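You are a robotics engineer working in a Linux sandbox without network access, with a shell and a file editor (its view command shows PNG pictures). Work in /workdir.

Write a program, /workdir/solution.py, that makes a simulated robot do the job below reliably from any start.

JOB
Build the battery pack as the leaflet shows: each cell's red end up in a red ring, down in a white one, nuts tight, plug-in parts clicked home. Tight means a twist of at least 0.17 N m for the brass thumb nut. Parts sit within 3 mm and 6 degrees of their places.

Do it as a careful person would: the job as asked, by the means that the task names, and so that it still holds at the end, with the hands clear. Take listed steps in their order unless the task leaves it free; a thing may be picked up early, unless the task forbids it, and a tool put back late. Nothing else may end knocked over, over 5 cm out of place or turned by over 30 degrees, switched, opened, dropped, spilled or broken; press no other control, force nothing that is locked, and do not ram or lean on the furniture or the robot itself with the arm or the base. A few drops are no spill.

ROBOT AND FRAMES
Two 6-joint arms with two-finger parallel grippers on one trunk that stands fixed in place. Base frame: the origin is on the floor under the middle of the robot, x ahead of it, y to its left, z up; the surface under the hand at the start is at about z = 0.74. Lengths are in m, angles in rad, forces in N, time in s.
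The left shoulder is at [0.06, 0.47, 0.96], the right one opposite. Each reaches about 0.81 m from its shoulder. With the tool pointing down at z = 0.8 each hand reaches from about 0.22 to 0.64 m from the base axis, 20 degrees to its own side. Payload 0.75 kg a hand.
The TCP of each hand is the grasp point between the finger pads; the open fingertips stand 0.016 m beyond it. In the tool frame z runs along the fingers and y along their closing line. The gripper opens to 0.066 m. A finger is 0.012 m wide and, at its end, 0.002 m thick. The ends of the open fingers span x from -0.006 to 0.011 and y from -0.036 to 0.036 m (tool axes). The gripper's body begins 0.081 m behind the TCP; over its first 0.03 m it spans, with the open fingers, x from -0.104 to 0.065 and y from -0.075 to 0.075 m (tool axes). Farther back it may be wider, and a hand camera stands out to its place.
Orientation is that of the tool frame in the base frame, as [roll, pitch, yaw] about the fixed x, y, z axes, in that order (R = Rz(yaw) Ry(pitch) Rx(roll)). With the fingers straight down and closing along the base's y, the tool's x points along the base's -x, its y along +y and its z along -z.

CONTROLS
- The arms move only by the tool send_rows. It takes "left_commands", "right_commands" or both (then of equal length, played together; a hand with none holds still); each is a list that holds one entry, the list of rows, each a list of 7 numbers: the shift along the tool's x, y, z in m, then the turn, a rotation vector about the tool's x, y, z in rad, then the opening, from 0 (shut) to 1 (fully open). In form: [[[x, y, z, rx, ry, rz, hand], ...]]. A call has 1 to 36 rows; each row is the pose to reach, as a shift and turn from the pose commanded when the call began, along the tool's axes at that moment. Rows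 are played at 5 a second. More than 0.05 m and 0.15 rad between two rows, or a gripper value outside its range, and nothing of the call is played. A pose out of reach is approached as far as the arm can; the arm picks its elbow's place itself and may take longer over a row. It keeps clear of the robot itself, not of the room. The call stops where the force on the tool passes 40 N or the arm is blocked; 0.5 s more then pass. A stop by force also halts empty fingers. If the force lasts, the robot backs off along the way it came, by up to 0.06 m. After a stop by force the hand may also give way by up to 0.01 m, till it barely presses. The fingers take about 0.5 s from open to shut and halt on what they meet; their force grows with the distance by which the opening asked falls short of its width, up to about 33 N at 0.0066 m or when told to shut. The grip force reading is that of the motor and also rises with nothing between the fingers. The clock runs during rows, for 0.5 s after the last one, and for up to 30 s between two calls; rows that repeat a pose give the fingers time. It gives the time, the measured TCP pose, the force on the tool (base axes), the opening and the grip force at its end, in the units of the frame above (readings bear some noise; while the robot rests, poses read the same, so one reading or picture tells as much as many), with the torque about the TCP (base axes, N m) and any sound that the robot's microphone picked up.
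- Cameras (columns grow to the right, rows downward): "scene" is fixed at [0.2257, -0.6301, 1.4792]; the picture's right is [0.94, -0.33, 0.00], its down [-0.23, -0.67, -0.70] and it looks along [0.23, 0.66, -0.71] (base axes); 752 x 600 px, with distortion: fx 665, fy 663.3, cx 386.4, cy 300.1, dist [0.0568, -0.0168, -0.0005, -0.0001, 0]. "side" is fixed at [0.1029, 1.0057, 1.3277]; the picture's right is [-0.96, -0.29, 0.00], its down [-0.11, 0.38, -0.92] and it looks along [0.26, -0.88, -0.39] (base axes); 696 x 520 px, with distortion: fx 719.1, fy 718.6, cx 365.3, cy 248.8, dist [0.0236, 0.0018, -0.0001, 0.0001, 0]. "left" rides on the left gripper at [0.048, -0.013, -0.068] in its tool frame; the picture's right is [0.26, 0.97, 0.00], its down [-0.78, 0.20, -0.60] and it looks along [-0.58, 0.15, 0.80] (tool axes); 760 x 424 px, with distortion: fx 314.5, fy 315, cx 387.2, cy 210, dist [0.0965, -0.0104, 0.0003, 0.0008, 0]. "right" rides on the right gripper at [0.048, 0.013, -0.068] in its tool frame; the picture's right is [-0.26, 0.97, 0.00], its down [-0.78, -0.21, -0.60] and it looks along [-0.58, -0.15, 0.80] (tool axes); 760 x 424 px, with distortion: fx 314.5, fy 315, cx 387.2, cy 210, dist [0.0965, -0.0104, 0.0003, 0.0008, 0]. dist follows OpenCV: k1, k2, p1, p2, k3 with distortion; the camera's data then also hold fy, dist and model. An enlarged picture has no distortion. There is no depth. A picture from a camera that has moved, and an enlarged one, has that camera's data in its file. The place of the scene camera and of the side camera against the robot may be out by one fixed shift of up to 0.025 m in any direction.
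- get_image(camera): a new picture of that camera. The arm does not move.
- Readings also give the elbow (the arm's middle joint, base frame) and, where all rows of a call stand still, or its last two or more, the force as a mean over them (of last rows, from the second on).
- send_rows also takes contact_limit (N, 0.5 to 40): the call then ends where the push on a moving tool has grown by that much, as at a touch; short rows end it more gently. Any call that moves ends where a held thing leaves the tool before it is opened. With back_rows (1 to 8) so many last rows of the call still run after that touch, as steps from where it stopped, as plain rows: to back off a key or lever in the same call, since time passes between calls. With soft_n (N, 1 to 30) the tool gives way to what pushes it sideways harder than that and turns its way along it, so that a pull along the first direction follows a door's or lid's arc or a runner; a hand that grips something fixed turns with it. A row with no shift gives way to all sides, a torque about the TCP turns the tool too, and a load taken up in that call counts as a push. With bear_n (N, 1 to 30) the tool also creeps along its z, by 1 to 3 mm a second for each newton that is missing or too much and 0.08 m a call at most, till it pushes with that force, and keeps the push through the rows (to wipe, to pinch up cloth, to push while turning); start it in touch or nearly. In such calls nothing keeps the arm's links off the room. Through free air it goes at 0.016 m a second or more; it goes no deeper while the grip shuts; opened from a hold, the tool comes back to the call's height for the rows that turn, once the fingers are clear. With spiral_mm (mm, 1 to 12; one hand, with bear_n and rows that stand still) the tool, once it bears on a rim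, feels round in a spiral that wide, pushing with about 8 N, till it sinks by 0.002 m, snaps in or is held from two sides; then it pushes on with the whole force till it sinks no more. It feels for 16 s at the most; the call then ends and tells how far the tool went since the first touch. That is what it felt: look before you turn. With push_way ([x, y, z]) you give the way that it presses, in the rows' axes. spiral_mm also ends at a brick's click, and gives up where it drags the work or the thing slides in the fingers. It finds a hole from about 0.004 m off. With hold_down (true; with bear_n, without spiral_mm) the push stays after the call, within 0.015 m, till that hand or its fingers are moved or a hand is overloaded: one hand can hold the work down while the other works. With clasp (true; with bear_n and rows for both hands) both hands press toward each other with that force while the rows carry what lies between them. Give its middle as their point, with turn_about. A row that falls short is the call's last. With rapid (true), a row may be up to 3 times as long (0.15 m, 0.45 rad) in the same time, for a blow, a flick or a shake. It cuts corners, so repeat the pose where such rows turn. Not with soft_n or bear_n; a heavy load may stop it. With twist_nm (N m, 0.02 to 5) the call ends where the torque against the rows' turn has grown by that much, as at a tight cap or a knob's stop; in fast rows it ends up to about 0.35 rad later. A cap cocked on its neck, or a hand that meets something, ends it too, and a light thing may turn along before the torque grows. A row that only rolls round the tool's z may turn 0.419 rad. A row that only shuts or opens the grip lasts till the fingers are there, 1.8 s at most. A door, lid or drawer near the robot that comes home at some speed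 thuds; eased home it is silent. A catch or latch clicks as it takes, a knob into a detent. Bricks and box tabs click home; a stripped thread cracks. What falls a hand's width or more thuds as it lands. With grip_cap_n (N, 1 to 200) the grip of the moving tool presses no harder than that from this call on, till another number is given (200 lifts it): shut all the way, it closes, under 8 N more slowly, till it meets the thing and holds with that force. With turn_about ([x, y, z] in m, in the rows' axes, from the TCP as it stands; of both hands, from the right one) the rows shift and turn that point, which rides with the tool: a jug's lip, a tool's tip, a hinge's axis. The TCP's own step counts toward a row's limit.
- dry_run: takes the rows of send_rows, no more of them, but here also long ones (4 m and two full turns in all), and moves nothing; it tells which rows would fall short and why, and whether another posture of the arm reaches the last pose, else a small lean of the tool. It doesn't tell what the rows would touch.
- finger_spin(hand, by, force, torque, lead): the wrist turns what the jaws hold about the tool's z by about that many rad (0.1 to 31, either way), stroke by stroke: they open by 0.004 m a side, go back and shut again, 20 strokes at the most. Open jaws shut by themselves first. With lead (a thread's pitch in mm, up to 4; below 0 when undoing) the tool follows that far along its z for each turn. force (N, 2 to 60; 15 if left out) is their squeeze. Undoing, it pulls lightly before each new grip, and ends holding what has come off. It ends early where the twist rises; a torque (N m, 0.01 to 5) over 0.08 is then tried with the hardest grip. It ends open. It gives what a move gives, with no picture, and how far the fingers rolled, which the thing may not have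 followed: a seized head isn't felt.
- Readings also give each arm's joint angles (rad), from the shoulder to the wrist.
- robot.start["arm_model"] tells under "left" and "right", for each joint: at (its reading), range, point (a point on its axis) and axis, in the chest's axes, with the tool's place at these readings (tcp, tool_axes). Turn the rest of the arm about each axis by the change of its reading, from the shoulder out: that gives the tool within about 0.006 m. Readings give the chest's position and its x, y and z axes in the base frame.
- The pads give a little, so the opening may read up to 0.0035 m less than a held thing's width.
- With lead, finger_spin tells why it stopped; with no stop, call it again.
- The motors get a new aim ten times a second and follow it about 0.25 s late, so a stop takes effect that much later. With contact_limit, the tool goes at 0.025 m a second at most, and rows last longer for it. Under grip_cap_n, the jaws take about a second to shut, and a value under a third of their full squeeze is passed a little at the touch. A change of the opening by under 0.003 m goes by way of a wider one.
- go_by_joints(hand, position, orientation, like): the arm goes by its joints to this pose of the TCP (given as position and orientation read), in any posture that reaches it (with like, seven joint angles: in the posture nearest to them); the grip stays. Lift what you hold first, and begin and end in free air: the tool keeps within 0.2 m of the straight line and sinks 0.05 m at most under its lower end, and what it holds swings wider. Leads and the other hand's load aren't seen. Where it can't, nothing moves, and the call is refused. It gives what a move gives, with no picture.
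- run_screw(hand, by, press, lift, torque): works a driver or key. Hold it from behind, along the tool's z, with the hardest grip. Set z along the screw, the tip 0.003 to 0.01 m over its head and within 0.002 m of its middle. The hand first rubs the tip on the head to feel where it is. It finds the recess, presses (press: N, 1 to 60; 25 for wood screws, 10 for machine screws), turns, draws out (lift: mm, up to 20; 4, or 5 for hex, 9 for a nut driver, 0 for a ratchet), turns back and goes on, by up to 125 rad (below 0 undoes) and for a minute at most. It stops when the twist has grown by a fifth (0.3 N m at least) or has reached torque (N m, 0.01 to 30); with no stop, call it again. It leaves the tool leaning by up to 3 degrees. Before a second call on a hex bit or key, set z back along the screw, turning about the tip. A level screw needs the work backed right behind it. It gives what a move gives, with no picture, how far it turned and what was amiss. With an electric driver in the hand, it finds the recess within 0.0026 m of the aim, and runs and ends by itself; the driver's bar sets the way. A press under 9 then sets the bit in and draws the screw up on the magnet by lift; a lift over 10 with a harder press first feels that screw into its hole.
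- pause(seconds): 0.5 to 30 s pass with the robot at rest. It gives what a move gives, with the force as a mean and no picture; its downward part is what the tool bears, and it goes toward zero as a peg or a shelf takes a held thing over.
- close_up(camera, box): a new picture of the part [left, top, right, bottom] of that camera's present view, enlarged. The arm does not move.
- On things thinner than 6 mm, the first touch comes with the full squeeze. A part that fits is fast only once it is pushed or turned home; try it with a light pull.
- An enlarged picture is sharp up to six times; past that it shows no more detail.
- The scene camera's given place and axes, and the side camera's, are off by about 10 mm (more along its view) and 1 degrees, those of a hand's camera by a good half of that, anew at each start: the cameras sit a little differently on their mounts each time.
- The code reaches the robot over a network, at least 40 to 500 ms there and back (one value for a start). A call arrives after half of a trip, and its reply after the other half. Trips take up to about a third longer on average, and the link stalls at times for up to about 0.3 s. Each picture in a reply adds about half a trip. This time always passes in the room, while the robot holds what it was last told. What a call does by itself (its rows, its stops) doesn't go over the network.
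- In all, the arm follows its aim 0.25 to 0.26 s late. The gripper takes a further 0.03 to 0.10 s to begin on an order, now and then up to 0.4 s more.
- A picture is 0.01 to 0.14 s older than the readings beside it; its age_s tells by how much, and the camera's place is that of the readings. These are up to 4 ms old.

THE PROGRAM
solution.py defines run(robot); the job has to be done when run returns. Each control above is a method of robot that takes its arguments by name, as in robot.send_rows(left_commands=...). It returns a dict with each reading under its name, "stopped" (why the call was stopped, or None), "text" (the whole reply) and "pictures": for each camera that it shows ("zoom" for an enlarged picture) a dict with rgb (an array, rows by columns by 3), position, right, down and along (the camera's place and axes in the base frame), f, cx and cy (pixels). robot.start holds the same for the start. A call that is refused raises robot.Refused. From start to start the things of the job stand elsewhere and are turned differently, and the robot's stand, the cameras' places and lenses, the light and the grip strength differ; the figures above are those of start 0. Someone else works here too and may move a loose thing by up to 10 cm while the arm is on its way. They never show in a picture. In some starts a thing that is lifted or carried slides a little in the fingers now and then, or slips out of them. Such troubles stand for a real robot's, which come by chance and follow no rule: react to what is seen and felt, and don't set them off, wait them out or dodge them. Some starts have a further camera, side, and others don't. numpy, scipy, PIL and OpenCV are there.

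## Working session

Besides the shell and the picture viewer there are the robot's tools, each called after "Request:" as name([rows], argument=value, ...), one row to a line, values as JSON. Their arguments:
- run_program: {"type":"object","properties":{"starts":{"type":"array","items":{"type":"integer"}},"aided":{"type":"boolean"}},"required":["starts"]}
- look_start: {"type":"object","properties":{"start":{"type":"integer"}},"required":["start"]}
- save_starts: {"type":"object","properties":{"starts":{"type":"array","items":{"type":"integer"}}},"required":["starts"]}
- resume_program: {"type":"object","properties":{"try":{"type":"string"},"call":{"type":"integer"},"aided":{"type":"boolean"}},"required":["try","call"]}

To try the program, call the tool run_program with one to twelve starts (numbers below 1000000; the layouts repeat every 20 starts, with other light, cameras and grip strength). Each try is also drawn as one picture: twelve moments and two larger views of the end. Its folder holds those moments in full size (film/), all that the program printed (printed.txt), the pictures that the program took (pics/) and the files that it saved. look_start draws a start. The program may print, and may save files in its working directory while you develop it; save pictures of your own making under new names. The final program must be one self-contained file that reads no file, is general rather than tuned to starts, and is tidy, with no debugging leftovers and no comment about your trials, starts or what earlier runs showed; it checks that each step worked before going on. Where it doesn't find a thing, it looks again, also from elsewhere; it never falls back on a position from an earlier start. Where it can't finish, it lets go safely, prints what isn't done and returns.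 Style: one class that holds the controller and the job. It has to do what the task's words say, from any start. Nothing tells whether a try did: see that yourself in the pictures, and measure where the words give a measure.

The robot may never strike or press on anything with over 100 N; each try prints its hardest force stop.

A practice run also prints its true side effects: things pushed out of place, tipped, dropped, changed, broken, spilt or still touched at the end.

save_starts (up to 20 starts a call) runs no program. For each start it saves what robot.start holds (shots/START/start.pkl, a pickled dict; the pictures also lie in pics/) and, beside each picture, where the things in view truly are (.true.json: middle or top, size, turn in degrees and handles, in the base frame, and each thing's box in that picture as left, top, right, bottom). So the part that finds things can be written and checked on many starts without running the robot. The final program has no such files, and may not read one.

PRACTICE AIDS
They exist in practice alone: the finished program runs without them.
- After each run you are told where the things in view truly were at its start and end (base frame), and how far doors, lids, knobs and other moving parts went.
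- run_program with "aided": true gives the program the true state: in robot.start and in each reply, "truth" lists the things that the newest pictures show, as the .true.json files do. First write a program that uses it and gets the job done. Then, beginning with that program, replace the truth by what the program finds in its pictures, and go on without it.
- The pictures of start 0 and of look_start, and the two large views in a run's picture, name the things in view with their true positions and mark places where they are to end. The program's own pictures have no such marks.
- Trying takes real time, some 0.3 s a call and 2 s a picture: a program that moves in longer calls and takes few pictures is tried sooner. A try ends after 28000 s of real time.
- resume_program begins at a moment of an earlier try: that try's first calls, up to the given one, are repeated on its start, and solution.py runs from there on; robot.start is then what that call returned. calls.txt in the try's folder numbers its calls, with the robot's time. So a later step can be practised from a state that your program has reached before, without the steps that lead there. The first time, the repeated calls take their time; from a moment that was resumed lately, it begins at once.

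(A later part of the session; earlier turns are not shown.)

```bash
cd /workdir; cat src/p6*
```

```text
# ---------------------------------------------------------------------------- the job

TABLE = 0.74
COUNTS = {"cell": 8, "grid": 1, "plate": 2, "cover": 1, "nut": 2, "board": 1, "fuse": 1, "probe": 1}

ATTEMPTS = 5
APPROACH, RELEASE = 5 * MM, 2.5 * MM
STROKE, PITCH, NUT_DOWN = 90 * DEG, 1 * MM, 1.1 * MM
# The twist (N m) that ends each stroke on a nut that is nearly down; a weak grip slips before the higher ones.
TWISTS, PROOFS = [0.26] * 7 + [0.22] * 2, [0.2] * 2 + [0.175] * 6
RELAY_SPOTS = [(0.385, 0), (0.385, 0.06), (0.385, -0.06), (0.345, 0.03), (0.345, -0.03), (0.42, 0.1), (0.42, -0.14)]
RETRIES = [(0, 0), (0, 0), (0.8, 0), (-0.8, 0), (0, 0.8), (0, -0.8)]
SLIM, FASTENED = ("fuse", "probe"), ("nut", "board", "fuse", "probe")
LOOKOUT = {"grid": -60 * MM, "cover": -85 * MM}
# For each joint (rad): how far the command has to lead it against gravity and against friction, the step
# below which friction is left alone, and how freely it is used to take out a small miss.
SAG = 1e-3 * np.array([0, -16, -8, 0, 0, 0])
FRICTION = 1e-3 * np.array([1.5, 12, 8, 4, 3, 3])
SLIGHT = 1e-3 * np.array([0.8, 2.5, 5, 4, 4, 5])
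NIMBLE = 1e-3 * np.array([20, 3, 5, 10, 15, 30])


class PackBuilder:
    """Drives the two arms by what their cameras show and builds the pack."""

    def __init__(self, robot):
        self.robot, start = robot, robot.start
        chest = frame(start["chest position"], squared(start["chest axes"]))
        self.left, self.right = self.arms = [
            Record(side=side, chain=make_chain(start["arm_model"][side], chest), errors=np.zeros(18),
                   eye=None, lens=None, mat=COLOURS["mat"], held=None, grip=None, set_down=None,
                   opening=SPAN, adrift=True)
            for side in ("left", "right")]
        self.take_readings(start)
        for arm in self.arms:
            arm.camera = inverse(arm.tool) @ make_view(start["pictures"][arm.side]).pose
        self.level, self.holder, self.last_seen = TABLE, None, None
        self.parts, self.stands, self.seats, self.clicks = [], [], [], 0

    # ------------------------------------------------------------------------ readings and rows

    def call(self, control, **arguments):
        reply = getattr(self.robot, control)(**arguments)
        self.take_readings(reply)
        self.clicks += any(line.startswith("heard") and ("snap" in line or "click" in line) for line in reply["text"].splitlines())
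        return reply

    def check_loads(self):
        for arm in self.arms:
            if arm.held and arm.width < arm.held_width - 3 * MM:
                part, arm.held = arm.held, None
                self.forget(part, "slipped from the fingers")

    def forget(self, part, why):
        """Drop a part from what is known, so that it is looked for again."""
        self.parts = [other for other in self.parts if other is not part]
        self.last_seen = part.pose[:3, 3]
        raise RuntimeError(f"the {part.kind} {why}")

    def take_readings(self, reply):
        for arm in self.arms:
            if arm.side + "_position" in reply:
                axes = Rotation.from_euler("xyz", reply[arm.side + "_orientation"]).as_matrix()
                arm.width, arm.joints = reply[arm.side + "_gripper_width"], list(reply[arm.side + "_joint angles"])
                self.update_pose(arm, frame(reply[arm.side + "_position"], axes))

    def update_pose(self, arm, tool):
        arm.tool, arm.angles = tool, joint_angles(arm.chain, tool)
        arm.pose = hand_pose(arm.chain, arm.errors, arm.angles)
        if arm.held:
            arm.held.pose = arm.pose @ arm.grip

    def other(self, arm):
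        return self.left if arm is self.right else self.right

    def angles_for(self, arm, pose):
        return hand_angles(arm.chain, arm.errors, pose)

    def ease_at(self, arm, *poses):
        return min(ease(arm.chain, self.angles_for(arm, pose)) for pose in poses)

    def send(self, arm, aims, **options):
        """Play tool poses as rows, with more between them where they lie too far apart."""
        aims = [pose for last, aim in zip([arm.sent] + aims, aims) for pose in self.line(last, aim, 48 * MM, 0.145)]
        for first in range(0, len(aims), 36):
            changes = [inverse(arm.sent) @ aim for aim in aims[first:first + 36]]
            rows = [np.r_[change[:3, 3], turn_vector(change), arm.opening / SPAN].tolist() for change in changes]
            reply = self.call("send_rows", **{arm.side + "_commands": [rows]}, **options)
            arm.sent = aims[first:first + 36][-1]
            if reply["stopped"]:
                arm.sent, arm.adrift = self.led(arm, arm.angles), True
                break
        self.check_loads()
        return reply

    def take_aim(self, arm):
        """Make the commanded pose known, at the start or after the robot has steered by itself. Needs free air."""
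        arm.sag, arm.ways, arm.adrift = SAG.copy(), np.zeros(6), False
        arm.sent = forward(arm.chain, arm.angles + arm.sag)
        self.call("go_by_joints", hand=arm.side, position=arm.sent[:3, 3].tolist(), like=arm.joints,
                  orientation=Rotation.from_matrix(arm.sent[:3, :3]).as_euler("xyz").tolist())

    def led(self, arm, angles):
        """The pose to command so that the soft joints come to these angles."""
        return forward(arm.chain, angles + arm.sag + arm.ways * FRICTION)

    def drive(self, arm, path, free=True, **options):
        """Take the arm through these angles; what a move in free air falls short by is added to the next."""
        aims, last = [], arm.angles
        for angles in path:
            moves = np.abs(angles - last) > SLIGHT
            arm.ways, last = np.where(moves, np.sign(angles - last), arm.ways), np.where(moves, angles, last)
            aims.append(self.led(arm, angles))
        reply = self.send(arm, aims + aims[-1:], **options)
        if free and not reply["stopped"]:
            arm.sag = (arm.sag + path[-1] - arm.angles).clip(SAG - 0.04, SAG + 0.04)
        return reply

    def line(self, start, end, stride, swing=None):
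        """Poses along the straight way between two poses."""
        step = offset(start, end)
        number = int(max(length(step[:3]) / stride, length(step[3:]) / (swing or min(0.11, 8 * stride)))) + 1
        return [motion(step * k / number, start[:3, 3]) @ start for k in range(1, number + 1)]

    def sweep(self, arm, start, end, stride):
        """Poses on a straight way, with the hand turning as the joints allow."""
        first, last = self.angles_for(arm, start), self.angles_for(arm, end)
        turning = [hand_pose(arm.chain, arm.errors, angles) for angles in np.linspace(first, last, 9)]
        angle = 8 * max(length(offset(a, b)[3:]) for a, b in zip(turning, turning[1:]))
        number = int(max((length(end[:3, 3] - start[:3, 3]) + 0.1 * angle) / stride, 3.3 * 0.1 * angle / stride)) + 1
        return [frame(position, hand_pose(arm.chain, arm.errors, angles)[:3, :3]) for position, angles in
                zip(np.linspace(start[:3, 3], end[:3, 3], number + 1), np.linspace(first, last, number + 1))][1:]

    def glide(self, arm, goal, stride=6 * MM, **options):
        path = [self.angles_for(arm, pose) for pose in self.line(arm.pose, goal, stride)]
        return self.drive(arm, path, **options)

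    def correction(self, arm, goal, points, back):
        """The small change of the nimble joints that takes out the points' miss across the way back."""
        def misses(pose):
            miss = np.cross(place(goal, points) - place(pose, points), back)
            return np.r_[miss.ravel() / len(points) ** 0.5, offset(pose, goal)[3:] * 0.03]

        now = misses(arm.pose)
        rates = np.array([now - misses(hand_pose(arm.chain, arm.errors, arm.angles + nudge)) for nudge in np.diag(NIMBLE)])
        return NIMBLE * np.linalg.solve(rates @ rates.T + (0.2 * MM) ** 2 * np.eye(6), rates @ now)

    def close_in(self, arm, goal, least, points=np.zeros((1, 3)), back=EZ, most=25 * MM, patience=2):
        """Come up to the goal in ever shorter steps that steer the points onto their line; gives the gap that stays.

        The big joints never turn back on this way, so their friction does not throw the hand about."""
        def gap_left():
            return (place(arm.pose, points) - place(goal, points)).mean(0) @ back

        stalls, sag, clicks = 0, arm.sag, self.clicks
        while stalls < patience and gap_left() > 1 * MM and self.clicks == clicks:
            gap = gap_left()
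            step = min(max(0.55 * gap, least), max(gap, 2 * MM), most)
            here, there = frame(gap * back) @ goal, frame((gap - step) * back) @ goal
            if step > 9 * MM:
                self.glide(arm, there)
            else:
                change = self.angles_for(arm, there) - self.angles_for(arm, here) + 0.8 * self.correction(arm, goal, points, back)
                self.drive(arm, [arm.angles + share * change for share in (0.5, 1)])
            stalls, sag = (stalls + 1, sag) if gap - gap_left() < 0.35 * step else (0, arm.sag)
            self.note("  step", arm.side, step / MM, -steps(goal @ inverse(arm.pose), place(arm.pose, points).mean(0)) / U6, self.reply[arm.side + "_force"])
        arm.sag = sag
        return gap_left()

    def set_opening(self, arm, width):
        arm.opening = float(np.clip(width, 0, SPAN))
        self.send(arm, [arm.sent] * 2)

    def rest(self, arm, width=None, **options):
        """Stay put with no joint pulling either way, and set the opening."""
        arm.ways = np.zeros(6)
        arm.opening = arm.opening if width is None else float(np.clip(width, 0, SPAN))
        return self.send(arm, [self.led(arm, arm.angles)] * (1 if width is None else 5), **options)

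    # ------------------------------------------------------------------------ getting about

    def bodies(self, *but):
        known = [self.holder] * (self.holder is not None) + self.stands + self.parts
        return [body for body in known if not any(body is skipped for skipped in but)]

    def room(self, pose, points, *but):
        """How far points that go with a hand at this pose keep from the mat and from all on it."""
        points = place(pose, points)
        return min(points[:, 2].min() - self.level, clearance(points, self.bodies(*but)), 0.05)

    def outline(self, arm):
        """Points all over a hand and what it holds, in the hand's frame."""
        points = hand_points(max(arm.width, arm.opening))
        return np.r_[points, place(arm.grip, arm.held.model.corners)] if arm.held else points

    def travel(self, arm, goal, alone=True):
        """Take the hand and what it holds to a pose in free air, over whatever is in the way."""
        if arm.adrift:
            self.take_aim(arm)
        points, carried = self.outline(arm), [each.held for each in self.arms]
        top = max(arm.pose[2, 3], goal[2, 3])
        routes = [(arm.pose, goal)] + [tuple(raised(end, top + rise - end[2, 3]) for end in (arm.pose, goal))
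                                       for rise in np.arange(0, 0.2, 0.02)]
        for start, end in routes:
            crossing = [start] + self.sweep(arm, start, end, 12 * MM)
            if all(self.room(pose, points, *carried) > 14 * MM for pose in crossing):
                break
        else:
            raise RuntimeError("there is no free way for the hand")
        other = self.other(arm)
        gap = min(length(place(pose, -0.11 * EZ) - place(other.pose, -0.11 * EZ)) for pose in crossing)
        if alone and gap < 0.29:
            self.park(other)
        poses = self.line(arm.pose, start, 20 * MM) if start[2, 3] > arm.pose[2, 3] else []
        poses += self.sweep(arm, start, end, 35 * MM) + (self.line(end, goal, 20 * MM) if end[2, 3] > goal[2, 3] else [])
        reply = self.drive(arm, [self.angles_for(arm, pose) for pose in poses])
        if reply["stopped"] or length(offset(arm.pose, goal)[:3]) > 25 * MM:
            raise RuntimeError(f"the {arm.side} hand was held up ({reply['stopped']})")

    def park(self, arm):
        shoulder = arm.chain.shoulder
        goal = pointing([shoulder[0] + 0.3, 0.72 * shoulder[1], self.level + 0.2], 0, 0)
        if arm.held:
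            goal[:3, :3] = arm.pose[:3, :3]
        if length(goal[:3, 3] - arm.pose[:3, 3]) > 20 * MM:
            self.travel(arm, goal, alone=False)

    def outward(self, arm, point):
        return bearing(point - arm.chain.shoulder)

    def vantage(self, arm, point, yaw, tilt, distance, ahead=18 * DEG, aside=0):
        """The hand's pose from which its camera sees the point clear of the fingers."""
        pose = pointing(0, yaw, tilt)
        sight = unit(np.array([-np.tan(ahead), np.tan(aside), 1]))
        pose[:3, 3] = point - pose[:3, :3] @ (arm.eye[:3, 3] + distance * sight)
        return pose

    def face(self, arm, point, yaws, distance, least_tilt=0, alone=True):
        """Bring the camera to look at the point, from one of the yaws and as steeply as the arm can."""
        for tilt in np.arange(least_tilt, 50 * DEG, 5 * DEG):
            for yaw in yaws:
                goal = self.vantage(arm, point, yaw, tilt, distance)
                if self.ease_at(arm, goal) > 0.2 and self.room(goal, hand_points(arm.opening)) > 15 * MM:
                    self.travel(arm, goal, alone)
                    return True
        return False

    # ------------------------------------------------------------------------ looking

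    def look(self, arm, points=None, margin=10 * MM):
        """A picture from the hand's camera, enlarged to the points if there are any."""
        if points is not None:
            local = place(inverse(arm.pose @ arm.eye), points)
            flat = (local[:, :2] / np.maximum(local[:, 2:], 0.02)).clip(-1.2, 1.2)
            pixels = arm.lens.centre + arm.lens.focal * flat * (1 + arm.lens.bulge * length(flat)[:, None] ** 2)
            scale = arm.lens.focal / local[:, 2].mean()
            half = np.maximum(np.ptp(pixels, axis=0) / 2 + scale * margin, arm.lens.size * scale * MM / 12)
            middle = (pixels.min(0) + pixels.max(0)) / 2
            box = np.r_[(middle - half).clip(0, arm.lens.size * 0.8), (middle + half).clip(arm.lens.size * 0.2, arm.lens.size)]
            picture = self.call("close_up", camera=arm.side, box=box.astype(int).tolist())["pictures"]["zoom"]
        else:
            picture = self.call("get_image", camera=arm.side)["pictures"][arm.side]
        view = make_view(picture)
        self.update_pose(arm, view.pose @ inverse(arm.camera))
        view.pose = arm.pose @ arm.eye
        for each in self.arms:
            if (place(inverse(view.pose), place(each.pose, on_finger(KNUCKLE, 1, 0)))[:, 2] > 0.02).all() or each is arm:
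                hide_fingers(view, each.pose, each.width)
        return view

    def fit(self, view, bodies, spread, doubt=None, pivot=None):
        """Fit the bodies to the view and, where it bears that out, move them there."""
        pivot = bodies[0].pose[:3, 3] if pivot is None else pivot
        result = align(view, bodies, self.bodies(*bodies), pivot, spread)
        if doubt and result.share < 0.8:
            farther = align(view, bodies, self.bodies(*bodies), pivot, spread, doubt)
            result = farther if farther.share > result.share + 0.08 else result
        result.good = result.share > 0.45 and result.count > 12
        self.note("fit", view.name, bodies[0].kind, result.share, round(result.count), steps(result.change, pivot) / U6, np.sqrt(np.diag(result.spread)) / U6)
        for body in bodies if result.good else ():
            body.pose = result.change @ body.pose
        return result

    def find_camera(self, arm):
        """Learn from the fingers in a picture how the camera sits on the hand."""
        for attempt in range(4):
            picture = self.call("get_image", camera=arm.side)["pictures"][arm.side]
            view = make_view(picture)
            view.pose = inverse(TIPS) @ arm.camera
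            hand, share = fit_fingers(view, arm.width)
            if share > 0.6:
                arm.eye = inverse(hand) @ view.pose
                arm.lens = Record(focal=view.focal, centre=view.centre, bulge=picture["dist"][0],
                                  size=np.array(view.usable.shape[::-1]))
                return
            self.travel(arm, pointing([0.3 + 0.03 * attempt, 0.4 * arm.chain.shoulder[1], self.level + 0.2], 0, 0))
        raise RuntimeError(f"the {arm.side} camera does not show the fingers")

    def spots(self, near=None):
        """Places on the table to look at, row by row or outwards from a point."""
        spots = [np.array([x, y, self.level]) for x in (0.38, 0.5, 0.29) for y in (0.2, 0.1, 0, -0.13, -0.27, -0.38, 0.3)]
        return spots if near is None else sorted(spots, key=lambda spot: length(spot + 0.06 * EX - near))

    def find_holder(self):
        arm = self.right
        for spot in self.spots(np.array([0.55, -0.02, self.level])):
            if not self.face(arm, spot, [0, self.outward(arm, spot)], 0.33):
                continue
            view = self.look(arm)
            guess = Record(kind="holder", model=holder_model(["white"] * 8), pose=holder_guess(view, self.level))
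            if guess.pose is None or not self.fit(view, [guess], leeway(12, 4), (12 * MM, 4 * DEG * EZ)).good:
                continue
            self.holder = read_holder(view, guess.pose)
            if self.holder:
                self.holder.pose = upright(self.holder.pose[:3, 3], bearing(self.holder.pose[:3, 0]))
                return
        raise RuntimeError("the holder was not found")

    def calibrate(self, arm, number):
        """Learn the arm's errors from views of the holder in widely different postures."""
        centre, sights = place(self.holder.pose, 25 * MM * EZ), []
        goals = [self.vantage(arm, centre, self.outward(arm, centre) + yaw * DEG, tilt * DEG, distance, aside=aside * DEG)
                 for yaw in range(-75, 76, 15) for tilt in (-10, 0, 10, 20, 30, 40)
                 for distance in (0.23, 0.28, 0.33) for aside in (-25, 0, 25)]
        goals = [goal for goal in goals if self.ease_at(arm, goal) > 0.2 and 0.14 < goal[2, 3] - self.level < 0.25
                 and goal[0, 3] < centre[0] + 0.02 and goal[1, 3] * np.sign(arm.chain.shoulder[1]) > -0.06]
        postures = np.array([self.angles_for(arm, goal) for goal in goals]) * (3, 2, 2, 1, 1, 0.6)
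        order = [length(postures - postures.mean(0)).argmin()]
        while len(order) < min(number + 4, len(goals)):
            order.append(length(postures[:, None] - postures[order]).min(1).argmax())
        for index in order[:1] + sorted(order[1:number], key=lambda k: postures[k, 5]) + order[number:]:
            self.travel(arm, goals[index])
            doubt = (35 * MM, 9 * DEG * EZ) if not sights else (15 * MM, 4 * DEG * EZ)
            view, seen = self.look(arm, corners(self.holder), doubt[0]), Record(**vars(self.holder))
            result = align(view, [seen], [], centre, leeway(20, 5), doubt)
            self.note("cal", arm.side, round(result.share, 2), steps(result.change, centre) / np.r_[[MM] * 3, [DEG] * 3])
            if result.share > 0.5:
                seen.pose = result.change @ seen.pose
                lever = np.eye(6)
                lever[:3, 3:] = np.cross(arm.pose[:3, 3] - centre, np.eye(3))
                sights.append(Record(angles=arm.angles, hand=inverse(seen.pose) @ arm.pose, weight=np.linalg.inv(
                    np.linalg.cholesky(lever @ result.spread @ lever.T + leeway(0.2, 0.08)))))
                self.solve_errors(arm, sights)
                centre = place(self.holder.pose, 25 * MM * EZ)
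                colours = colours_at(view, place(seen.pose, np.insert(rim(oblong(190, 115), 5 * MM)[0], 2, 0, axis=1)))
                arm.mat = np.median(colours, axis=0) if len(sights) == 1 else arm.mat
            if len(sights) == number:
                return
        if len(sights) < 4:
            raise RuntimeError(f"the {arm.side} camera does not show the holder well enough")

    def solve_errors(self, arm, sights):
        """Fit the arm's errors to the sights; the right arm's also settle where the holder stands."""
        sizes = np.r_[ERROR_SIZES, np.array([0.05, 0.05, 0.05, 0, 0, 0.2]) * (arm is self.right)]
        holder = self.holder.pose

        def misses(scaled):
            values = scaled * sizes
            moved = motion(values[18:], holder[:3, 3]) @ holder
            return np.concatenate([sight.weight @ offset(hand_pose(arm.chain, values[:18], sight.angles), moved @ sight.hand)
                                   for sight in sights] + [scaled])

        result = least_squares(misses, np.r_[arm.errors / ERROR_SIZES, np.zeros(6)], loss="soft_l1", f_scale=3, max_nfev=8)
        self.note("rms", np.sqrt((result.fun[:-24] ** 2).mean()).round(2))
        values = result.x * sizes
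        arm.errors, self.holder.pose = values[:18], motion(values[18:], holder[:3, 3]) @ holder
        self.level = self.holder.pose[2, 3]
        self.update_pose(arm, arm.tool)

    def missing(self, kind):
        return COUNTS[kind] - sum(part.kind == kind for part in self.parts)

    def survey(self, arm):
        """Take note of the parts in the hand's view that are not known yet."""
        view = self.look(arm)
        for kind in COUNTS:
            for pose in sightings(view, kind, self.level, arm.mat) if self.missing(kind) else ():
                if clearance(pose[None, :3, 3], [self.holder] + self.parts) < 6 * MM:
                    continue
                trials = [Record(kind=kind, model=MODELS[kind], pose=pose @ upright(0, yaw), seat=None)
                          for yaw in ((0, np.pi) if kind in ("cover", "board") else (0,))]
                results = [self.fit(view, [trial], leeway((4, 4, 1), (0.5, 0.5, 8)), (6 * MM, 5 * DEG * EZ)) for trial in trials]
                result, part = max(zip(results, trials), key=lambda pair: pair[0].share)
                self.note("seen", kind, part.pose[:3, 3] / MM, round(bearing(part.pose[:3, 1]) / DEG), [round(r.share, 2) for r in results])
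                if result.good and self.missing(kind):
                    self.parts.append(part)
                    if kind in STANDS:
                        self.stands.append(Record(model=STANDS[kind], pose=part.pose))

    def search_parts(self, kinds, near=None):
        """Look over the table until no part of these kinds is missing; tells whether that came about."""
        for swing in (0, 1):
            for spot in self.spots(near):
                if not any(self.missing(kind) for kind in kinds):
                    return True
                arm = self.left if spot[1] > 0 else self.right
                if not arm.held and self.face(arm, spot, [swing * self.outward(arm, spot)], 0.33 - 0.05 * swing):
                    self.survey(arm)
        return not any(self.missing(kind) for kind in kinds)

    def prepare(self):
        for arm in self.arms:
            self.find_camera(arm)
        self.find_holder()
        self.calibrate(self.right, 8)
        self.calibrate(self.left, 6)
        self.search_parts(COUNTS)
```

```bash
cd /workdir; cat src/p7*
```

```text
    # ------------------------------------------------------------------------ choosing grips

    def merit(self, arm, pose, width, bodies, rise=45 * MM):
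        """How well a hand fits at this pose and above it: over 0 where it can be, 1 where it has room to spare."""
        freedom = (self.ease_at(arm, pose, raised(pose, rise)) - 0.1) / 0.3
        if freedom < 0:
            return freedom
        points = place(pose, hand_points(width))
        return min(freedom, min(points[:, 2].min() - self.level, clearance(points, bodies)) / (2 * MM), 1)

    def best_goal(self, arm, part, grip, width, targets, turning=False):
        """The merit and the pose of the hand that best sets a part, so gripped, on one of the targets.

        With turning, the hand must be able to give the part a clockwise stroke from there."""
        bodies, goals = self.bodies(part), [target @ inverse(grip) for target in targets]
        merits = [self.merit(arm, goal, width + 2 * RELEASE, bodies) - 0.05 * abs(self.angles_for(arm, goal)[5])
                  for goal in goals]
        if turning:
            merits = np.min([np.roll(merits, k) for k in range(round(STROKE / (ALL_ROUND.step * DEG)) + 1)], axis=0)
        return max(merits), goals[np.argmax(merits)]

    def best_hold(self, part, targets, turning=False):
        """The arm and the grip that best take a part from where it is to one of the targets."""
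        best, bodies = Record(merit=-np.inf), self.bodies(part)
        for tilt in np.arange(0, 49, 3) * DEG:
            for arm in self.arms if 1 - 0.6 * tilt > best.merit else ():
                options = []
                for width, middle, yaw in HOLDS[part.kind]:
                    hand = pointing(middle, yaw, tilt) @ frame(PAD * EZ)
                    grip = inverse(hand) @ (LYING if part.kind == "cell" else np.eye(4))
                    hand = part.pose @ inverse(grip)
                    cost = 0.6 * tilt + 0.2 * (width != HOLDS[part.kind][0][0]) + 0.05 * abs(self.angles_for(arm, hand)[5])
                    merit = self.merit(arm, hand, min(width + 2 * APPROACH, SPAN), bodies)
                    if merit > 0:
                        options.append(Record(merit=merit - cost, cost=cost, arm=arm, grip=grip, width=width, tilt=tilt, yaw=yaw, middle=middle))
                for option in sorted(options, key=lambda option: -option.merit)[:len(HOLDS[part.kind]) // len(targets) + 3]:
                    if option.merit > best.merit:
                        merit = self.best_goal(arm, part, option.grip, option.width, targets, turning)[0]
                        option.merit = min(option.merit, merit - option.cost)
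                        best = option if merit > 0 and option.merit > best.merit else best
        return best

    def hold_for(self, part, seat):
        """How to pick a part up for a seat. A cell goes into the left hand, its lower end ahead, to be passed on."""
        if part.kind != "cell":
            return self.best_hold(part, self.targets(seat), part.kind == "nut")
        hand = pointing(part.pose[:3, 3] - PAD * EZ, bearing(-seat.local[2, 2] * part.pose[:3, 2]), 0)
        width = HOLDS["cell"][0][0]
        merit = self.merit(self.left, hand, width + 2 * APPROACH, self.bodies(part))
        return Record(merit=merit if merit > 0 else -np.inf, arm=self.left, grip=inverse(hand) @ part.pose, width=width)

    # ------------------------------------------------------------------------ picking up

    def locate(self, arm, part):
        """Fit a loose part in an enlarged picture."""
        view = self.look(arm, corners(part))
        if not self.fit(view, [part], leeway((4, 4, 1.5), (0.7, 0.7, 8)), (7 * MM, 5 * DEG * EZ)).good:
            self.forget(part, "is not where it was")
        return view

    def squeeze(self, arm, part, width, grip):
        """Shut the fingers on the part; the pads square it up but for what lies in their plane."""
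        self.rest(arm, 0)
        self.note("gripped", part.kind, arm.width / MM)
        if not width - 4 * MM < arm.width < width + 2.5 * MM:
            raise RuntimeError(f"the fingers missed the {part.kind}")
        miss = steps(inverse(arm.pose) @ part.pose @ inverse(grip), -PAD * EZ) * (1, 0, 1, 0, 1, 0)
        arm.held, arm.held_width, arm.grip = part, arm.width, motion(miss, -PAD * EZ) @ grip

    def pick(self, part, hold, set_down=None):
        arm = hold.arm
        arm.set_down = set_down
        self.note("hold", part.kind, arm.side, hold.merit, hold.width / MM, getattr(hold, "tilt", 0) / DEG, getattr(hold, "yaw", 0) / DEG, getattr(hold, "middle", 0) / MM)
        arm.opening = min(hold.width + 2 * APPROACH, SPAN)
        self.travel(arm, raised(part.pose @ inverse(hold.grip), 40 * MM))
        self.locate(arm, part)
        if self.close_in(arm, part.pose @ inverse(hold.grip), 6 * MM) > 4 * MM:
            raise RuntimeError(f"the fingers did not get round the {part.kind}")
        self.squeeze(arm, part, hold.width, hold.grip)
        self.glide(arm, raised(arm.pose, 40 * MM))

    def let_go(self, arm, room):
        arm.held = None
        self.rest(arm, arm.held_width + 1.5 * MM + 2 * room)

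    def check_grip(self, arm, view, shifts=(2, 1, 2), turns=(1.5, 5, 1.5)):
        """Measure in the view how the held part sits in the fingers, where it may have slid and swung."""
        part, axes, pads = arm.held, arm.pose[:3, :3], place(arm.pose, -PAD * EZ)
        for scale in (1, 3):
            spread = leeway(np.multiply(shifts, (scale, 1, scale)), np.multiply(turns, (1, scale, 1)), axes)
            if self.fit(view, [part], spread, (scale * 5 * MM, scale * 6 * DEG * axes[:, 1]), pads).good:
                arm.grip = inverse(arm.pose) @ part.pose
                self.note("grip", arm.grip[:3, 3] / MM, arm.grip[:3, 2] / DEG)
                return
        raise RuntimeError(f"the {part.kind} is not seen in the fingers")

    def put_down(self, arm):
        """Lay the held part on the mat, in one of the poses that it was picked up for."""
        part = arm.held
        goal = self.best_goal(arm, part, arm.grip, arm.held_width, arm.set_down)[1]
        target = goal @ arm.grip
        self.travel(arm, raised(goal, 35 * MM))
        self.check_grip(arm, self.look(arm, corners(part)))
        self.close_in(arm, raised(target @ inverse(arm.grip), -2 * MM), 4 * MM)
        self.let_go(arm, APPROACH)
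        self.glide(arm, raised(arm.pose, 45 * MM))

    def relay(self, part, seat):
        """Move a part to a free place between the arms, from which it can be taken to its seat."""
        home = part.pose
        height = self.level + MM * (REST[part.kind] if part.kind not in STANDS else 0)
        for x, y in RELAY_SPOTS:
            targets = []
            for yaw in np.arange(0, 360, 360 if len(FITTINGS[part.kind].turns) > 2 and part.kind != "cell" else 45) * DEG:
                part.pose = upright((x, y, height), yaw) @ (LYING if part.kind == "cell" else np.eye(4))
                if clearance(corners(part), self.bodies(part)) > 15 * MM:
                    targets.append((self.hold_for(part, seat).merit, part.pose))
            best = max([merit for merit, _ in targets], default=-np.inf)
            targets = [pose for merit, pose in targets if merit > best - 0.3]
            part.pose = home
            if targets and len(FITTINGS[part.kind].turns) > 2 and part.kind != "cell":
                targets = [targets[0] @ upright(0, yaw) for yaw in FITTINGS[part.kind].turns]
            hold = self.best_hold(part, targets) if targets else None
            if hold and hold.merit > -np.inf:
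                self.pick(part, hold, targets)
                self.put_down(hold.arm)
                return
        raise RuntimeError(f"the {part.kind} is out of reach")

    def take(self, seat):
        """Pick up a part for the seat."""
        if not self.loose(seat.kind):
            raise RuntimeError(f"a {seat.kind} is missing")
        part = min(self.loose(seat.kind), key=lambda part: length(part.pose[:3, 3] - (*RELAY_SPOTS[0], self.level)))
        if seat.kind == "cell":
            self.read_cell(part)
        hold = self.hold_for(part, seat)
        if hold.merit == -np.inf:
            self.relay(part, seat)
            hold = self.hold_for(part, seat)
        if hold.merit == -np.inf:
            raise RuntimeError(f"there is no way to grip the {part.kind}")
        self.pick(part, hold)

    def fetch(self, seat):
        """Get a part for the seat into a hand that can set it in, going on from what the hands hold."""
        for arm in self.arms:
            if arm.held and arm.set_down:
                self.put_down(arm)
        if not any(arm.held for arm in self.arms):
            self.take(seat)
        if seat.kind == "cell" and self.left.held:
            self.hand_over(seat)
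        return self.left if self.left.held else self.right

    # ------------------------------------------------------------------------ cells

    def read_cell(self, cell):
        """Look at one end of a lying cell and turn its frame so that z runs to the red end."""
        for arm in self.arms:
            ahead = self.outward(arm, cell.pose[:3, 3])
            yaw = min((bearing(way * cell.pose[:3, 2]) for way in (1, -1)), key=lambda yaw: abs(wrapped(yaw - ahead)))
            for tilt in (20, 30):
                if self.face(arm, cell.pose[:3, 3], [yaw, yaw + 0.4, yaw - 0.4], 0.17, tilt * DEG):
                    end = red_end(self.locate(arm, cell), cell)
                    self.note("red end", end * cell.pose[:3, 2])
                    if end:
                        cell.pose = cell.pose @ frame(axes=np.diag([1, end, end]))
                        return
        raise RuntimeError("the cell's red end was not made out")

    def hand_over(self, seat):
        """Pass the cell from the left hand to the right one, which takes it by its upper end."""
        giver, taker, cell, up = self.left, self.right, self.left.held, seat.local[2, 2]
        tilt = max(np.arange(5, 31, 5) * DEG, key=lambda tilt: self.best_goal(
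            taker, cell, inverse(frame(axes=seat.local[:3, :3]) @ cell_hold(tilt)), giver.held_width, self.targets(seat))[0] - 0.6 * tilt)
        self.note("tilt", tilt / DEG)
        self.travel(giver, pointing([0.385, 0, self.level + 0.11], -94 * DEG, 54 * DEG) @ upright(0, np.pi))
        self.rest(giver)

        def hold():
            axis = up * cell.pose[:3, 2]
            across = unit(np.cross(EZ, -axis))
            return frame(cell.pose[:3, 3], np.c_[np.cross(across, axis), across, axis]) @ cell_hold(tilt)

        taker.opening, taker.set_down = 34 * MM, None
        self.travel(taker, hold() @ frame(-45 * MM * EZ), alone=False)
        view = self.look(taker, corners(cell))
        if not any(self.fit(view, [cell], leeway(5, 3 + swing / 2), (10 * MM, swing * DEG * giver.pose[:3, 1])).good
                   for swing in (0, 15)):
            raise RuntimeError("the cell is not seen in the left hand")
        self.note("red end", red_end(view, cell), up)
        giver.grip, goal = inverse(giver.pose) @ cell.pose, hold()
        self.close_in(taker, goal, 9 * MM, back=-goal[:3, 2])
        self.squeeze(taker, cell, HOLDS["cell"][0][0], inverse(goal) @ cell.pose)
        self.let_go(giver, 8 * MM)
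        self.glide(giver, giver.pose @ frame(-45 * MM * EZ))

    # ------------------------------------------------------------------------ setting in

    def list_seats(self):
        """All seats in the leaflet's order, the cells' from the farthest to the nearest."""
        seats = [Record(kind="cell", part=None, height=0, local=frame(MM * np.r_[pocket, 42.8], np.diag([1, up, up])))
                 for pocket, up in zip(POCKETS, np.where(np.array(self.holder.paints) == "red", 1, -1))]
        seats.sort(key=lambda seat: -length(self.targets(seat)[0][:3, 3] - self.right.chain.shoulder))
        return seats + [Record(kind=kind, part=None, height=0, local=frame(MM * np.array(spot))) for kind, spot in SEATS]

    def loose(self, kind):
        return [part for part in self.parts if part.kind == kind and part.seat is None]

    def pack(self, *but):
        return [body for body in self.bodies(*but) if body is self.holder or getattr(body, "seat", None)]

    def base(self, kind):
        """What carries a part of this kind."""
        return next(body for body in self.pack() if body.kind == FITTINGS[kind].base)

    def targets(self, seat):
        """The poses in which a part may sit in the seat."""
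        return [self.base(seat.kind).pose @ seat.local @ upright(0, yaw) for yaw in FITTINGS[seat.kind].turns]

    def nearest_target(self, seat, part):
        target = min(self.targets(seat), key=lambda pose: length(offset(pose, part.pose)[3:]))
        is_round = len(FITTINGS[part.kind].turns) > 2
        return target @ upright(0, is_round * turn_vector(inverse(target) @ part.pose)[2])

    def sight_seat(self, view, seat, part, needed=True):
        """Follow the pack to where the view shows it on the mat; gives the part's seated pose as seen."""
        pack, base, pivot = self.pack(part), self.base(part.kind), self.targets(seat)[0][:3, 3]
        whole = align(view, pack, self.bodies(*pack), pivot, leeway(1.5, 0.3), (4 * MM, 0 * EZ))
        self.note("pack", view.name, whole.share, round(whole.count), steps(whole.change, pivot) / U6, np.sqrt(np.diag(whole.spread)) / U6)
        if whole.share < 0.4 or whole.count < 25:
            if needed:
                raise RuntimeError("the pack is not where it was")
            return self.nearest_target(seat, part)
        slide = motion(steps(whole.change, pivot) * (1, 1, 0, 0, 0, 1), pivot)
        for body in pack:
            body.pose = slide @ body.pose
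        change = whole.change @ inverse(slide)
        own = align(view, shifted([base], change), self.bodies(base), pivot, leeway((0.5, 0.5, 0.3), (0.1, 0.1, 0.3)))
        self.note("base", view.name, own.share, round(own.count), steps(own.change, pivot) / U6, np.sqrt(np.diag(own.spread)) / U6)
        if own.share > 0.4 and own.count > 15:
            change = own.change @ change
        return change @ self.nearest_target(seat, part)

    def look_at_seat(self, arm, seat, part):
        target = self.nearest_target(seat, part)
        around = target[:3, 3] + 28 * MM * np.array([EX, -EX, EY, -EY]) - (part.kind == "cell") * 11 * MM * EZ
        return self.look(arm, np.r_[corners(part), place(target, part.model.corners), around], 5 * MM)

    def side_view(self, arm, seat):
        """The other hand's view of the held part along the fingers' closing line, posed in the seat's frame."""
        other, point = self.other(arm), (self.targets(seat)[0][:3, 3] + arm.pose[:3, 3]) / 2
        ahead = self.outward(other, point)
        swing = wrapped(2 * (bearing(arm.pose[:3, 1]) - ahead)) / 2
        other.opening = SPAN
        if not self.face(other, point, [ahead + share * swing for share in (0.65, 0.3, 0)], 0.3, 30 * DEG, alone=False):
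            raise RuntimeError(f"the {other.side} camera cannot get to see the {seat.kind}")
        view = self.look_at_seat(other, seat, arm.held)
        view.pose = inverse(self.sight_seat(view, seat, arm.held)) @ view.pose
        return view

    def line_up(self, arm, seat, needed=True):
        """Look at the held part and the pack; gives the hand's pose that seats the part.

        A slim part is all but hidden from the camera of the hand that holds it, so the other one looks too."""
        side = self.side_view(arm, seat) if seat.kind in SLIM else None
        view = self.look_at_seat(arm, seat, arm.held)
        if side:
            seated = self.sight_seat(view, seat, arm.held, needed)
            side.pose = seated @ side.pose
            self.check_grip(arm, side, (2, 0.1, 2), (0.1, 1.5, 0.1))
        else:
            self.check_grip(arm, view)
            seated = self.sight_seat(view, seat, arm.held, needed)
        return seated @ inverse(arm.grip)

    def insert(self, arm, seat):
        """Set the held part into its seat; where it catches, draw back and try a little aside."""
        part, fitting = arm.held, FITTINGS[seat.kind]
        height = 80 * MM if seat.kind == "cell" else fitting.entry + 25 * MM
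        bring_home = self.start_nut if seat.kind == "nut" else self.plug_in if fitting.base == "cover" else self.lower
        for aside in RETRIES:
            goal = self.best_goal(arm, part, arm.grip, arm.held_width, self.targets(seat), seat.kind == "nut")[1]
            self.travel(arm, frame(LOOKOUT.get(seat.kind, 0) * EX) @ raised(goal, height))
            goal = self.line_up(arm, seat, seat.kind != "cell")
            points = place(arm.grip, fitting.points * (1, 1, seat.local[2, 2]))
            if seat.kind in LOOKOUT:
                self.glide(arm, raised(goal, height), 10 * MM)
            else:
                self.close_in(arm, raised(goal, fitting.entry + 12 * MM), 10 * MM, points)
                goal = self.line_up(arm, seat)
            aim = frame(MM * np.r_[aside, 0]) @ goal
            self.close_in(arm, raised(aim, fitting.entry), 2.5 * MM, points)
            self.note("entry")
            if bring_home(arm, seat, aim, points):
                return
            self.glide(arm, raised(arm.pose, goal[2, 3] + fitting.entry + 20 * MM - arm.pose[2, 3]))
        raise RuntimeError(f"the {part.kind} does not go in")

    def lower(self, arm, seat, aim, points):
        """Let a part down that slides into its seat; tells whether it got there."""
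        entered = self.close_in(arm, raised(aim, FITTINGS[seat.kind].entry - 4 * MM), 2.5 * MM, points, patience=3) < 1.5 * MM
        return entered and self.close_in(arm, raised(aim, -2 * MM), 3 * MM, points, most=6 * MM) < 4 * MM

    def inspect(self, arm, seat, part):
        """Find a part on its seat, from where the hand is or else from elsewhere; tells whether it sits right."""
        point = self.targets(seat)[0][:3, 3]
        for swing in (None, 0, 0.6, -0.6):
            if swing is not None and not self.face(arm, point, [self.outward(arm, point) + swing], 0.2):
                continue
            part.pose = raised(self.nearest_target(seat, part), seat.height)
            view = self.look(arm, corners(part), 20 * MM)
            part.pose = seated = raised(self.sight_seat(view, seat, part, False), seat.height)
            wide = swing is not None
            if self.fit(view, [part], leeway(1.5 + 3 * wide, 1.5 + 3 * wide), ((4 + 8 * wide) * MM, 0 * EZ)).good:
                right = length(offset(seated, part.pose)[:3]) < 2.5 * MM
                if right or wide:
                    return right
        self.forget(part, "is not seen in its seat")

    def leave(self, arm, seat):
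        """Let go of a seated part and rise; one that only lies there is looked at, and gripped again if it is askew."""
        part = arm.held
        self.let_go(arm, RELEASE)
        self.glide(arm, raised(arm.pose, 45 * MM))
        if seat.kind in LOOKOUT:
            self.travel(arm, frame(LOOKOUT[seat.kind] * EX + 20 * MM * EZ) @ arm.pose)
        if seat.kind not in FASTENED and not self.inspect(arm, seat, part):
            self.pick(part, Record(arm=arm, grip=arm.grip, width=arm.held_width + 1 * MM, merit=0))
            raise RuntimeError(f"the {part.kind} did not sit right")
        part.pose, part.seat, seat.part = raised(self.nearest_target(seat, part), seat.height), seat, part
```

```bash
cd /workdir; cat src/p8* src/p9*; cat tools/devrun.py tools/wrapper.py tools/sub.py
```

```text
    # ------------------------------------------------------------------------ nuts

    def miss(self, arm, seat, points):
        """How far a picture shows these points of the held part to be from their seated places."""
        goal = self.line_up(arm, seat)
        return (place(arm.pose, points) - place(goal, points)).mean(0)

    def swing(self, arm, hand, nut, angles, **options):
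        """Take the hand round the nut's axis: to this pose turned by each of the angles, as the thread leads."""
        poses = [motion(np.r_[PITCH * angle / (2 * np.pi) * EZ, angle * EZ], nut.pose[:3, 3]) @ hand for angle in angles]
        return self.drive(arm, [self.angles_for(arm, pose) for pose in poses], **options)

    def stroke(self, arm, nut, push=0, **options):
        """Turn the gripped nut clockwise."""
        return self.swing(arm, raised(arm.pose, -push), nut, np.linspace(0, -STROKE, 15)[1:], free=False, **options)

    def start_nut(self, arm, seat, aim, points):
        """Press the nut lightly on its stud and give it a first stroke; tells whether the thread has taken."""
        self.close_in(arm, raised(aim, 3 * MM), 2.5 * MM, points)
        self.stroke(arm, arm.held, 3 * MM)
        miss = self.miss(arm, seat, points)
        self.note("nut started", miss / MM)
        seat.height = miss[2]
        return length(miss[:2]) < 1.5 * MM and miss[2] < 6.5 * MM

    def sight_nut(self, arm, seat):
        """Look at a nut on its stud and measure how high it still stands above the cover."""
        nut = seat.part
        view = self.look_at_seat(arm, seat, nut)
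        seated = self.sight_seat(view, seat, nut)
        nut.pose = raised(seated, seat.height)
        if not self.fit(view, [nut], leeway((0.4, 0.4, 1), 0.5)).good:
            raise RuntimeError("the nut is not seen on its stud")
        seat.height = nut.pose[2, 3] - seated[2, 3]

    def run_down(self, seat, twists):
        """Turn a started nut down stroke by stroke; tells whether the twist ended a stroke with the nut down."""
        nut = seat.part
        hold = self.best_hold(nut, self.targets(seat), turning=True)
        if hold.merit == -np.inf:
            raise RuntimeError("the nut is out of reach")
        arm, opening = hold.arm, hold.width + 7.5 * MM
        start = self.best_goal(arm, nut, hold.grip, hold.width, self.targets(seat), turning=True)[1]
        start = frame(-(start @ hold.grip)[:3, 3]) @ start
        self.note("tighten", arm.side, hold.merit, hold.tilt / DEG, bearing(start[:3, 1]) / DEG - 90)
        arm.opening = opening
        self.travel(arm, upright(nut.pose[:3, 3] + 35 * MM * EZ, -STROKE) @ start)
        self.sight_nut(arm, seat)
        self.close_in(arm, upright(nut.pose[:3, 3], -STROKE) @ start, 6 * MM)
        for _ in range(60):
            self.swing(arm, frame(nut.pose[:3, 3]) @ start, nut, np.linspace(-STROKE, 0, 15)[1:])
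            self.sight_nut(arm, seat)
            miss = (inverse(arm.pose) @ frame(nut.pose[:3, 3]) @ start)[:3, 3]
            self.note("REGRIP height", seat.height / MM, "miss", miss / MM, "holder", self.holder.pose[:2, 3] / MM, bearing(self.holder.pose[:3, 0]) / DEG, "sag", arm.sag * 1e3)
            if length(miss / (2.5, 1.8, 2.5)) > 1 * MM:
                self.swing(arm, frame(nut.pose[:3, 3]) @ start, nut, np.linspace(0, -STROKE, 15)[1:], free=False)
                continue
            self.set_opening(arm, 0)
            if abs(arm.width - hold.width) > 3.5 * MM:
                raise RuntimeError("the fingers missed the nut")
            limit = {"twist_nm": twists.pop(0)} if seat.height < NUT_DOWN else {}
            before = arm.pose
            reply = self.stroke(arm, nut, **limit)
            self.note("STROKE", steps(arm.pose @ inverse(before), nut.pose[:3, 3]) / U6, reply[arm.side + "_force"], list(reply[arm.side + "_ft_torque"]), reply[arm.side + "_grip_force"], limit, reply["stopped"])
            self.set_opening(arm, opening)
            if reply["stopped"] or not twists:
                break
            seat.height = max(seat.height - PITCH * STROKE / (2 * np.pi), 0)
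        self.glide(arm, raised(arm.pose, 45 * MM))
        return arm.adrift and seat.height < NUT_DOWN

    def tighten(self, seat):
        """Run the nut down until it resists, then take hold afresh and prove the twist."""
        if not (self.run_down(seat, TWISTS + PROOFS) and self.run_down(seat, list(PROOFS))):
            self.note("NOT TIGHT")
            print("A nut is down, but its twist could not be proved.")

    # ------------------------------------------------------------------------ plug-in parts

    def plug_in(self, arm, seat, aim, points):
        """Lead a part into its socket and press it; tells whether it clicked home."""
        clicks = self.clicks
        gap = self.close_in(arm, raised(aim, FITTINGS[seat.kind].entry - 4 * MM), 2.5 * MM, points, patience=3)
        self.note("entered", gap / MM)
        if gap < 1.5 * MM and self.clicks == clicks:
            self.close_in(arm, raised(aim, -6 * MM), 2.5 * MM, points, most=5 * MM, patience=7)
            if self.clicks == clicks:
                return abs(self.miss(arm, seat, points)[2]) < 0.7 * MM
        return self.clicks > clicks
    # ------------------------------------------------------------------------ the whole job

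    def fill(self, seat):
        self.note("SEAT", seat.kind, seat.local[:3, 3] / MM, seat.local[2, 2])
        if seat.part is None:
            arm = self.fetch(seat)
            self.insert(arm, seat)
            self.leave(arm, seat)
        if seat.kind == "nut":
            self.tighten(seat)

    def withdraw(self):
        """Back the hands out of whatever they were at; fingers that hold no part are opened first."""
        for arm in sorted(self.arms, key=lambda arm: arm.held is not None):
            if not arm.held:
                self.rest(arm, arm.width + 7 * MM)
            if self.room(arm.pose, self.outline(arm), arm.held) < 15 * MM:
                self.glide(arm, raised(arm.pose, 45 * MM))

    def find_pack(self):
        """Look whether the pack still stands where it did, and follow it if it has been moved."""
        point = place(self.holder.pose, 40 * MM * EZ)
        for swing in (0, 0.7, -0.7):
            for arm in (arm for arm in self.arms if not arm.held):
                if self.face(arm, point, [self.outward(arm, point) + swing], 0.3):
                    view, pack = self.look(arm, corners(self.holder), 40 * MM), self.pack()
                    if self.fit(view, pack, leeway((10, 10, 0.05), (0.01, 0.01, 5)), (30 * MM, 9 * DEG * EZ)).good:
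                        return
        raise RuntimeError("the pack is not found")

    def recover(self):
        """Get the hands clear and bring what is known of the table up to date."""
        self.withdraw()
        self.find_pack()
        self.search_parts(COUNTS, self.last_seen)

    def persist(self, step, *arguments):
        """Carry a step out, and again after each trouble with it."""
        for attempt in range(ATTEMPTS):
            try:
                if attempt and self.seats:
                    self.recover()
                return step(*arguments)
            except (RuntimeError, self.robot.Refused) as trouble:
                self.note("TROUBLE", trouble)
                last = trouble
        raise last

    def clear_hands(self):
        """Put down what is still held, as it is held, and draw the hands back."""
        self.withdraw()
        for arm in self.arms:
            if arm.held:
                part = arm.held
                low = part.pose[2, 3] - corners(part)[:, 2].min()
                poses = [frame((x, y, self.level + low), part.pose[:3, :3]) for x, y in RELAY_SPOTS]
                target = max(poses, key=lambda pose: min(clearance(place(pose, part.model.corners), self.bodies(part)), 0.02))
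                self.travel(arm, raised(target @ inverse(arm.grip), 35 * MM))
                self.close_in(arm, raised(target @ inverse(arm.grip), -5 * MM), 4 * MM)
                self.let_go(arm, APPROACH)
                self.glide(arm, raised(arm.pose, 45 * MM))
            self.park(arm)

    def build(self):
        try:
            self.persist(self.prepare)
            self.seats = self.list_seats()
            self.checkpoint("prepared")
            for seat in self.seats:
                self.persist(self.fill, seat)
                self.checkpoint("seat%d" % [s is seat for s in self.seats].index(True))
            for seat in self.seats:
                if seat.kind in FASTENED:
                    self.note("FINAL", seat.kind, self.inspect(self.right, seat, seat.part))
        except (RuntimeError, self.robot.Refused) as trouble:
            left = [seat.kind for seat in self.seats if seat.part is None]
            print(f"Stopped because {trouble}. Not set in:", ", ".join(left) if self.seats else "all parts")
        self.persist(self.clear_hands)
# development harness: logs calls, saves views and checkpoints
import pickle,json,glob,sys,time,os,traceback,shutil
os.makedirs('src',exist_ok=True)
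for f in sorted(glob.glob('/workdir/src/p[0-9]*.py')): shutil.copy(f,'src/')
SRC=''.join(open(f).read()+'\n' for f in sorted(glob.glob('src/p[0-9]*.py')))
open('all.py','w').write(SRC)
exec(compile(SRC,'all.py','exec'))
np.set_printoptions(precision=1,suppress=True,linewidth=200)
cv2.setNumThreads(1)
U6=np.r_[[MM]*3,[DEG]*3]
def kind_of(b): return getattr(b,'kind',None) or min(STANDS,key=lambda k:abs(STANDS[k].radius-b.model.radius))+' stand'
FITS=[]; align0=align
def align(view,bodies,others,pivot,spread,doubt=None):
    r=align0(view,bodies,others,pivot,spread,doubt)
    pack=lambda bs:[(kind_of(b),b.pose,getattr(b,'paints',None) or ['white']*8) for b in bs]
    FITS.append(dict(view=view.name,pose=view.pose,bodies=pack(bodies),others=pack(others),pivot=pivot,spread=spread,doubt=doubt,result=vars(r).copy(),why=sys._getframe(2).f_code.co_name))
    return r
shifted0=shifted
def shifted(bodies,change): return [Record(**{**vars(b),'pose':change@b.pose}) for b in bodies]
class Dev(PackBuilder):
    def __init__(s,robot,resume=None):
        s.clicks=0; s.seen=set(); s.n=0; s.t=0; s.nv=0; s.logf=open('log.txt','w'); s.trace=[]; s.t0=time.time()
        if resume is None: super().__init__(robot)
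        else:
            now=robot.start.get('time') or robot.pause(seconds=.5)['time']
            f=sorted(glob.glob(resume),key=lambda g:abs(pickle.load(open(g,'rb'))['t']-now))
            s.__dict__.update(pickle.load(open(f[0],'rb'))); s.robot=robot; s.reply=robot.start; s.take_readings(robot.start)
            for p in s.parts: p.model=MODELS[p.kind]
            s.holder.model=holder_model(s.holder.paints)
            for st,(k,sp) in zip(s.seats[8:],SEATS): st.kind=k; st.local=frame(MM*np.array(sp))
            for st in s.seats: st.height=getattr(st,'height',0)
            s.note('resumed',f[0])
    def note(s,*a):
        print('%d t%.0f'%(s.n,s.t),*[round(float(x),2) if isinstance(x,(float,np.floating)) else x for x in a],file=s.logf,flush=True)
    def call(s,control,**k):
        r=super().call(control,**k); s.n+=1; s.t=r.get('time',s.t); s.reply=r if 'left_force' in r else getattr(s,'reply',None)
        x=[l for l in r['text'].split('\n') if l.strip() and not l.startswith(('left_','right_','chest','time')) and 'joints allow' not in l]
        if control not in('get_image','close_up') and (r.get('stopped') or tuple(x) not in s.seen or 'heard' in r['text']): s.note('REPLY',control,r.get('stopped'),'|',x); s.seen.add(tuple(x))
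        if 'truth' in r: s.truth=r['truth']
        return r
    def drive(s,arm,path,free=True,**k):
        a0=arm.angles; sag=arm.sag.copy(); fr=arm.ways.copy()
        r=super().drive(arm,path,free,**k)
        s.trace.append(dict(n=s.n,side=arm.side,start=a0,path=np.array(path),end=arm.angles,sent=arm.sent,sag=sag,fr=fr,free=free,miss=offset(arm.pose,hand_pose(arm.chain,arm.errors,path[-1])),F=r[arm.side+'_force'],M=r[arm.side+'_ft_torque']))
        return r
    def look(s,arm,points=None,margin=10*MM):
        v=super().look(arm,points,margin); bodies=(); v.name='v%04d'%s.n
        pickle.dump(dict(png=cv2.imencode('.jpg',v.rgb[:,:,::-1],[1,97])[1],usable=cv2.imencode('.png',v.usable)[1],focal=v.focal,centre=v.centre,pose=v.pose,side=arm.side,hand=arm.pose,width=arm.width,mat=arm.mat,level=s.level,angles=arm.angles,
            bodies=[(kind_of(b),b.pose,any(b is c for c in bodies),getattr(b,'paints',None)) for b in s.bodies()]),open(v.name+'.pkl','wb'))
        return v
    def checkpoint(s,name):
        d={k:v for k,v in s.__dict__.items() if k not in('robot','logf','trace','reply','t0')}
        pickle.dump(d,open('cp_%s.pkl'%name,'wb')); s.note('CHECKPOINT',name,'time',s.t,'real %.0f cpu %.0f'%(time.time()-s.t0,time.process_time()))
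    def finish(s):
        pickle.dump(s.trace,open('trace.pkl','wb')); pickle.dump(FITS,open('fits.pkl','wb')); s.checkpoint('end')
def dev(robot,body,resume=None):
    d=Dev(robot,resume)
    try: body(d)
    except Exception:
        d.note(traceback.format_exc()); print(traceback.format_exc().splitlines()[-1])
    d.finish()
exec(open('/workdir/tools/devrun.py').read())
def run(robot): dev(robot,lambda d:d.build())
def sub(f,a,b,n=1):
    f=f if '/' in f else [g for g in __import__('glob').glob('/workdir/src/%s*'%f)][0]
    s=open(f).read(); assert s.count(a)>=1,(f,a); open(f,'w').write(s.replace(a,b) if n==0 else s.replace(a,b,n))
```

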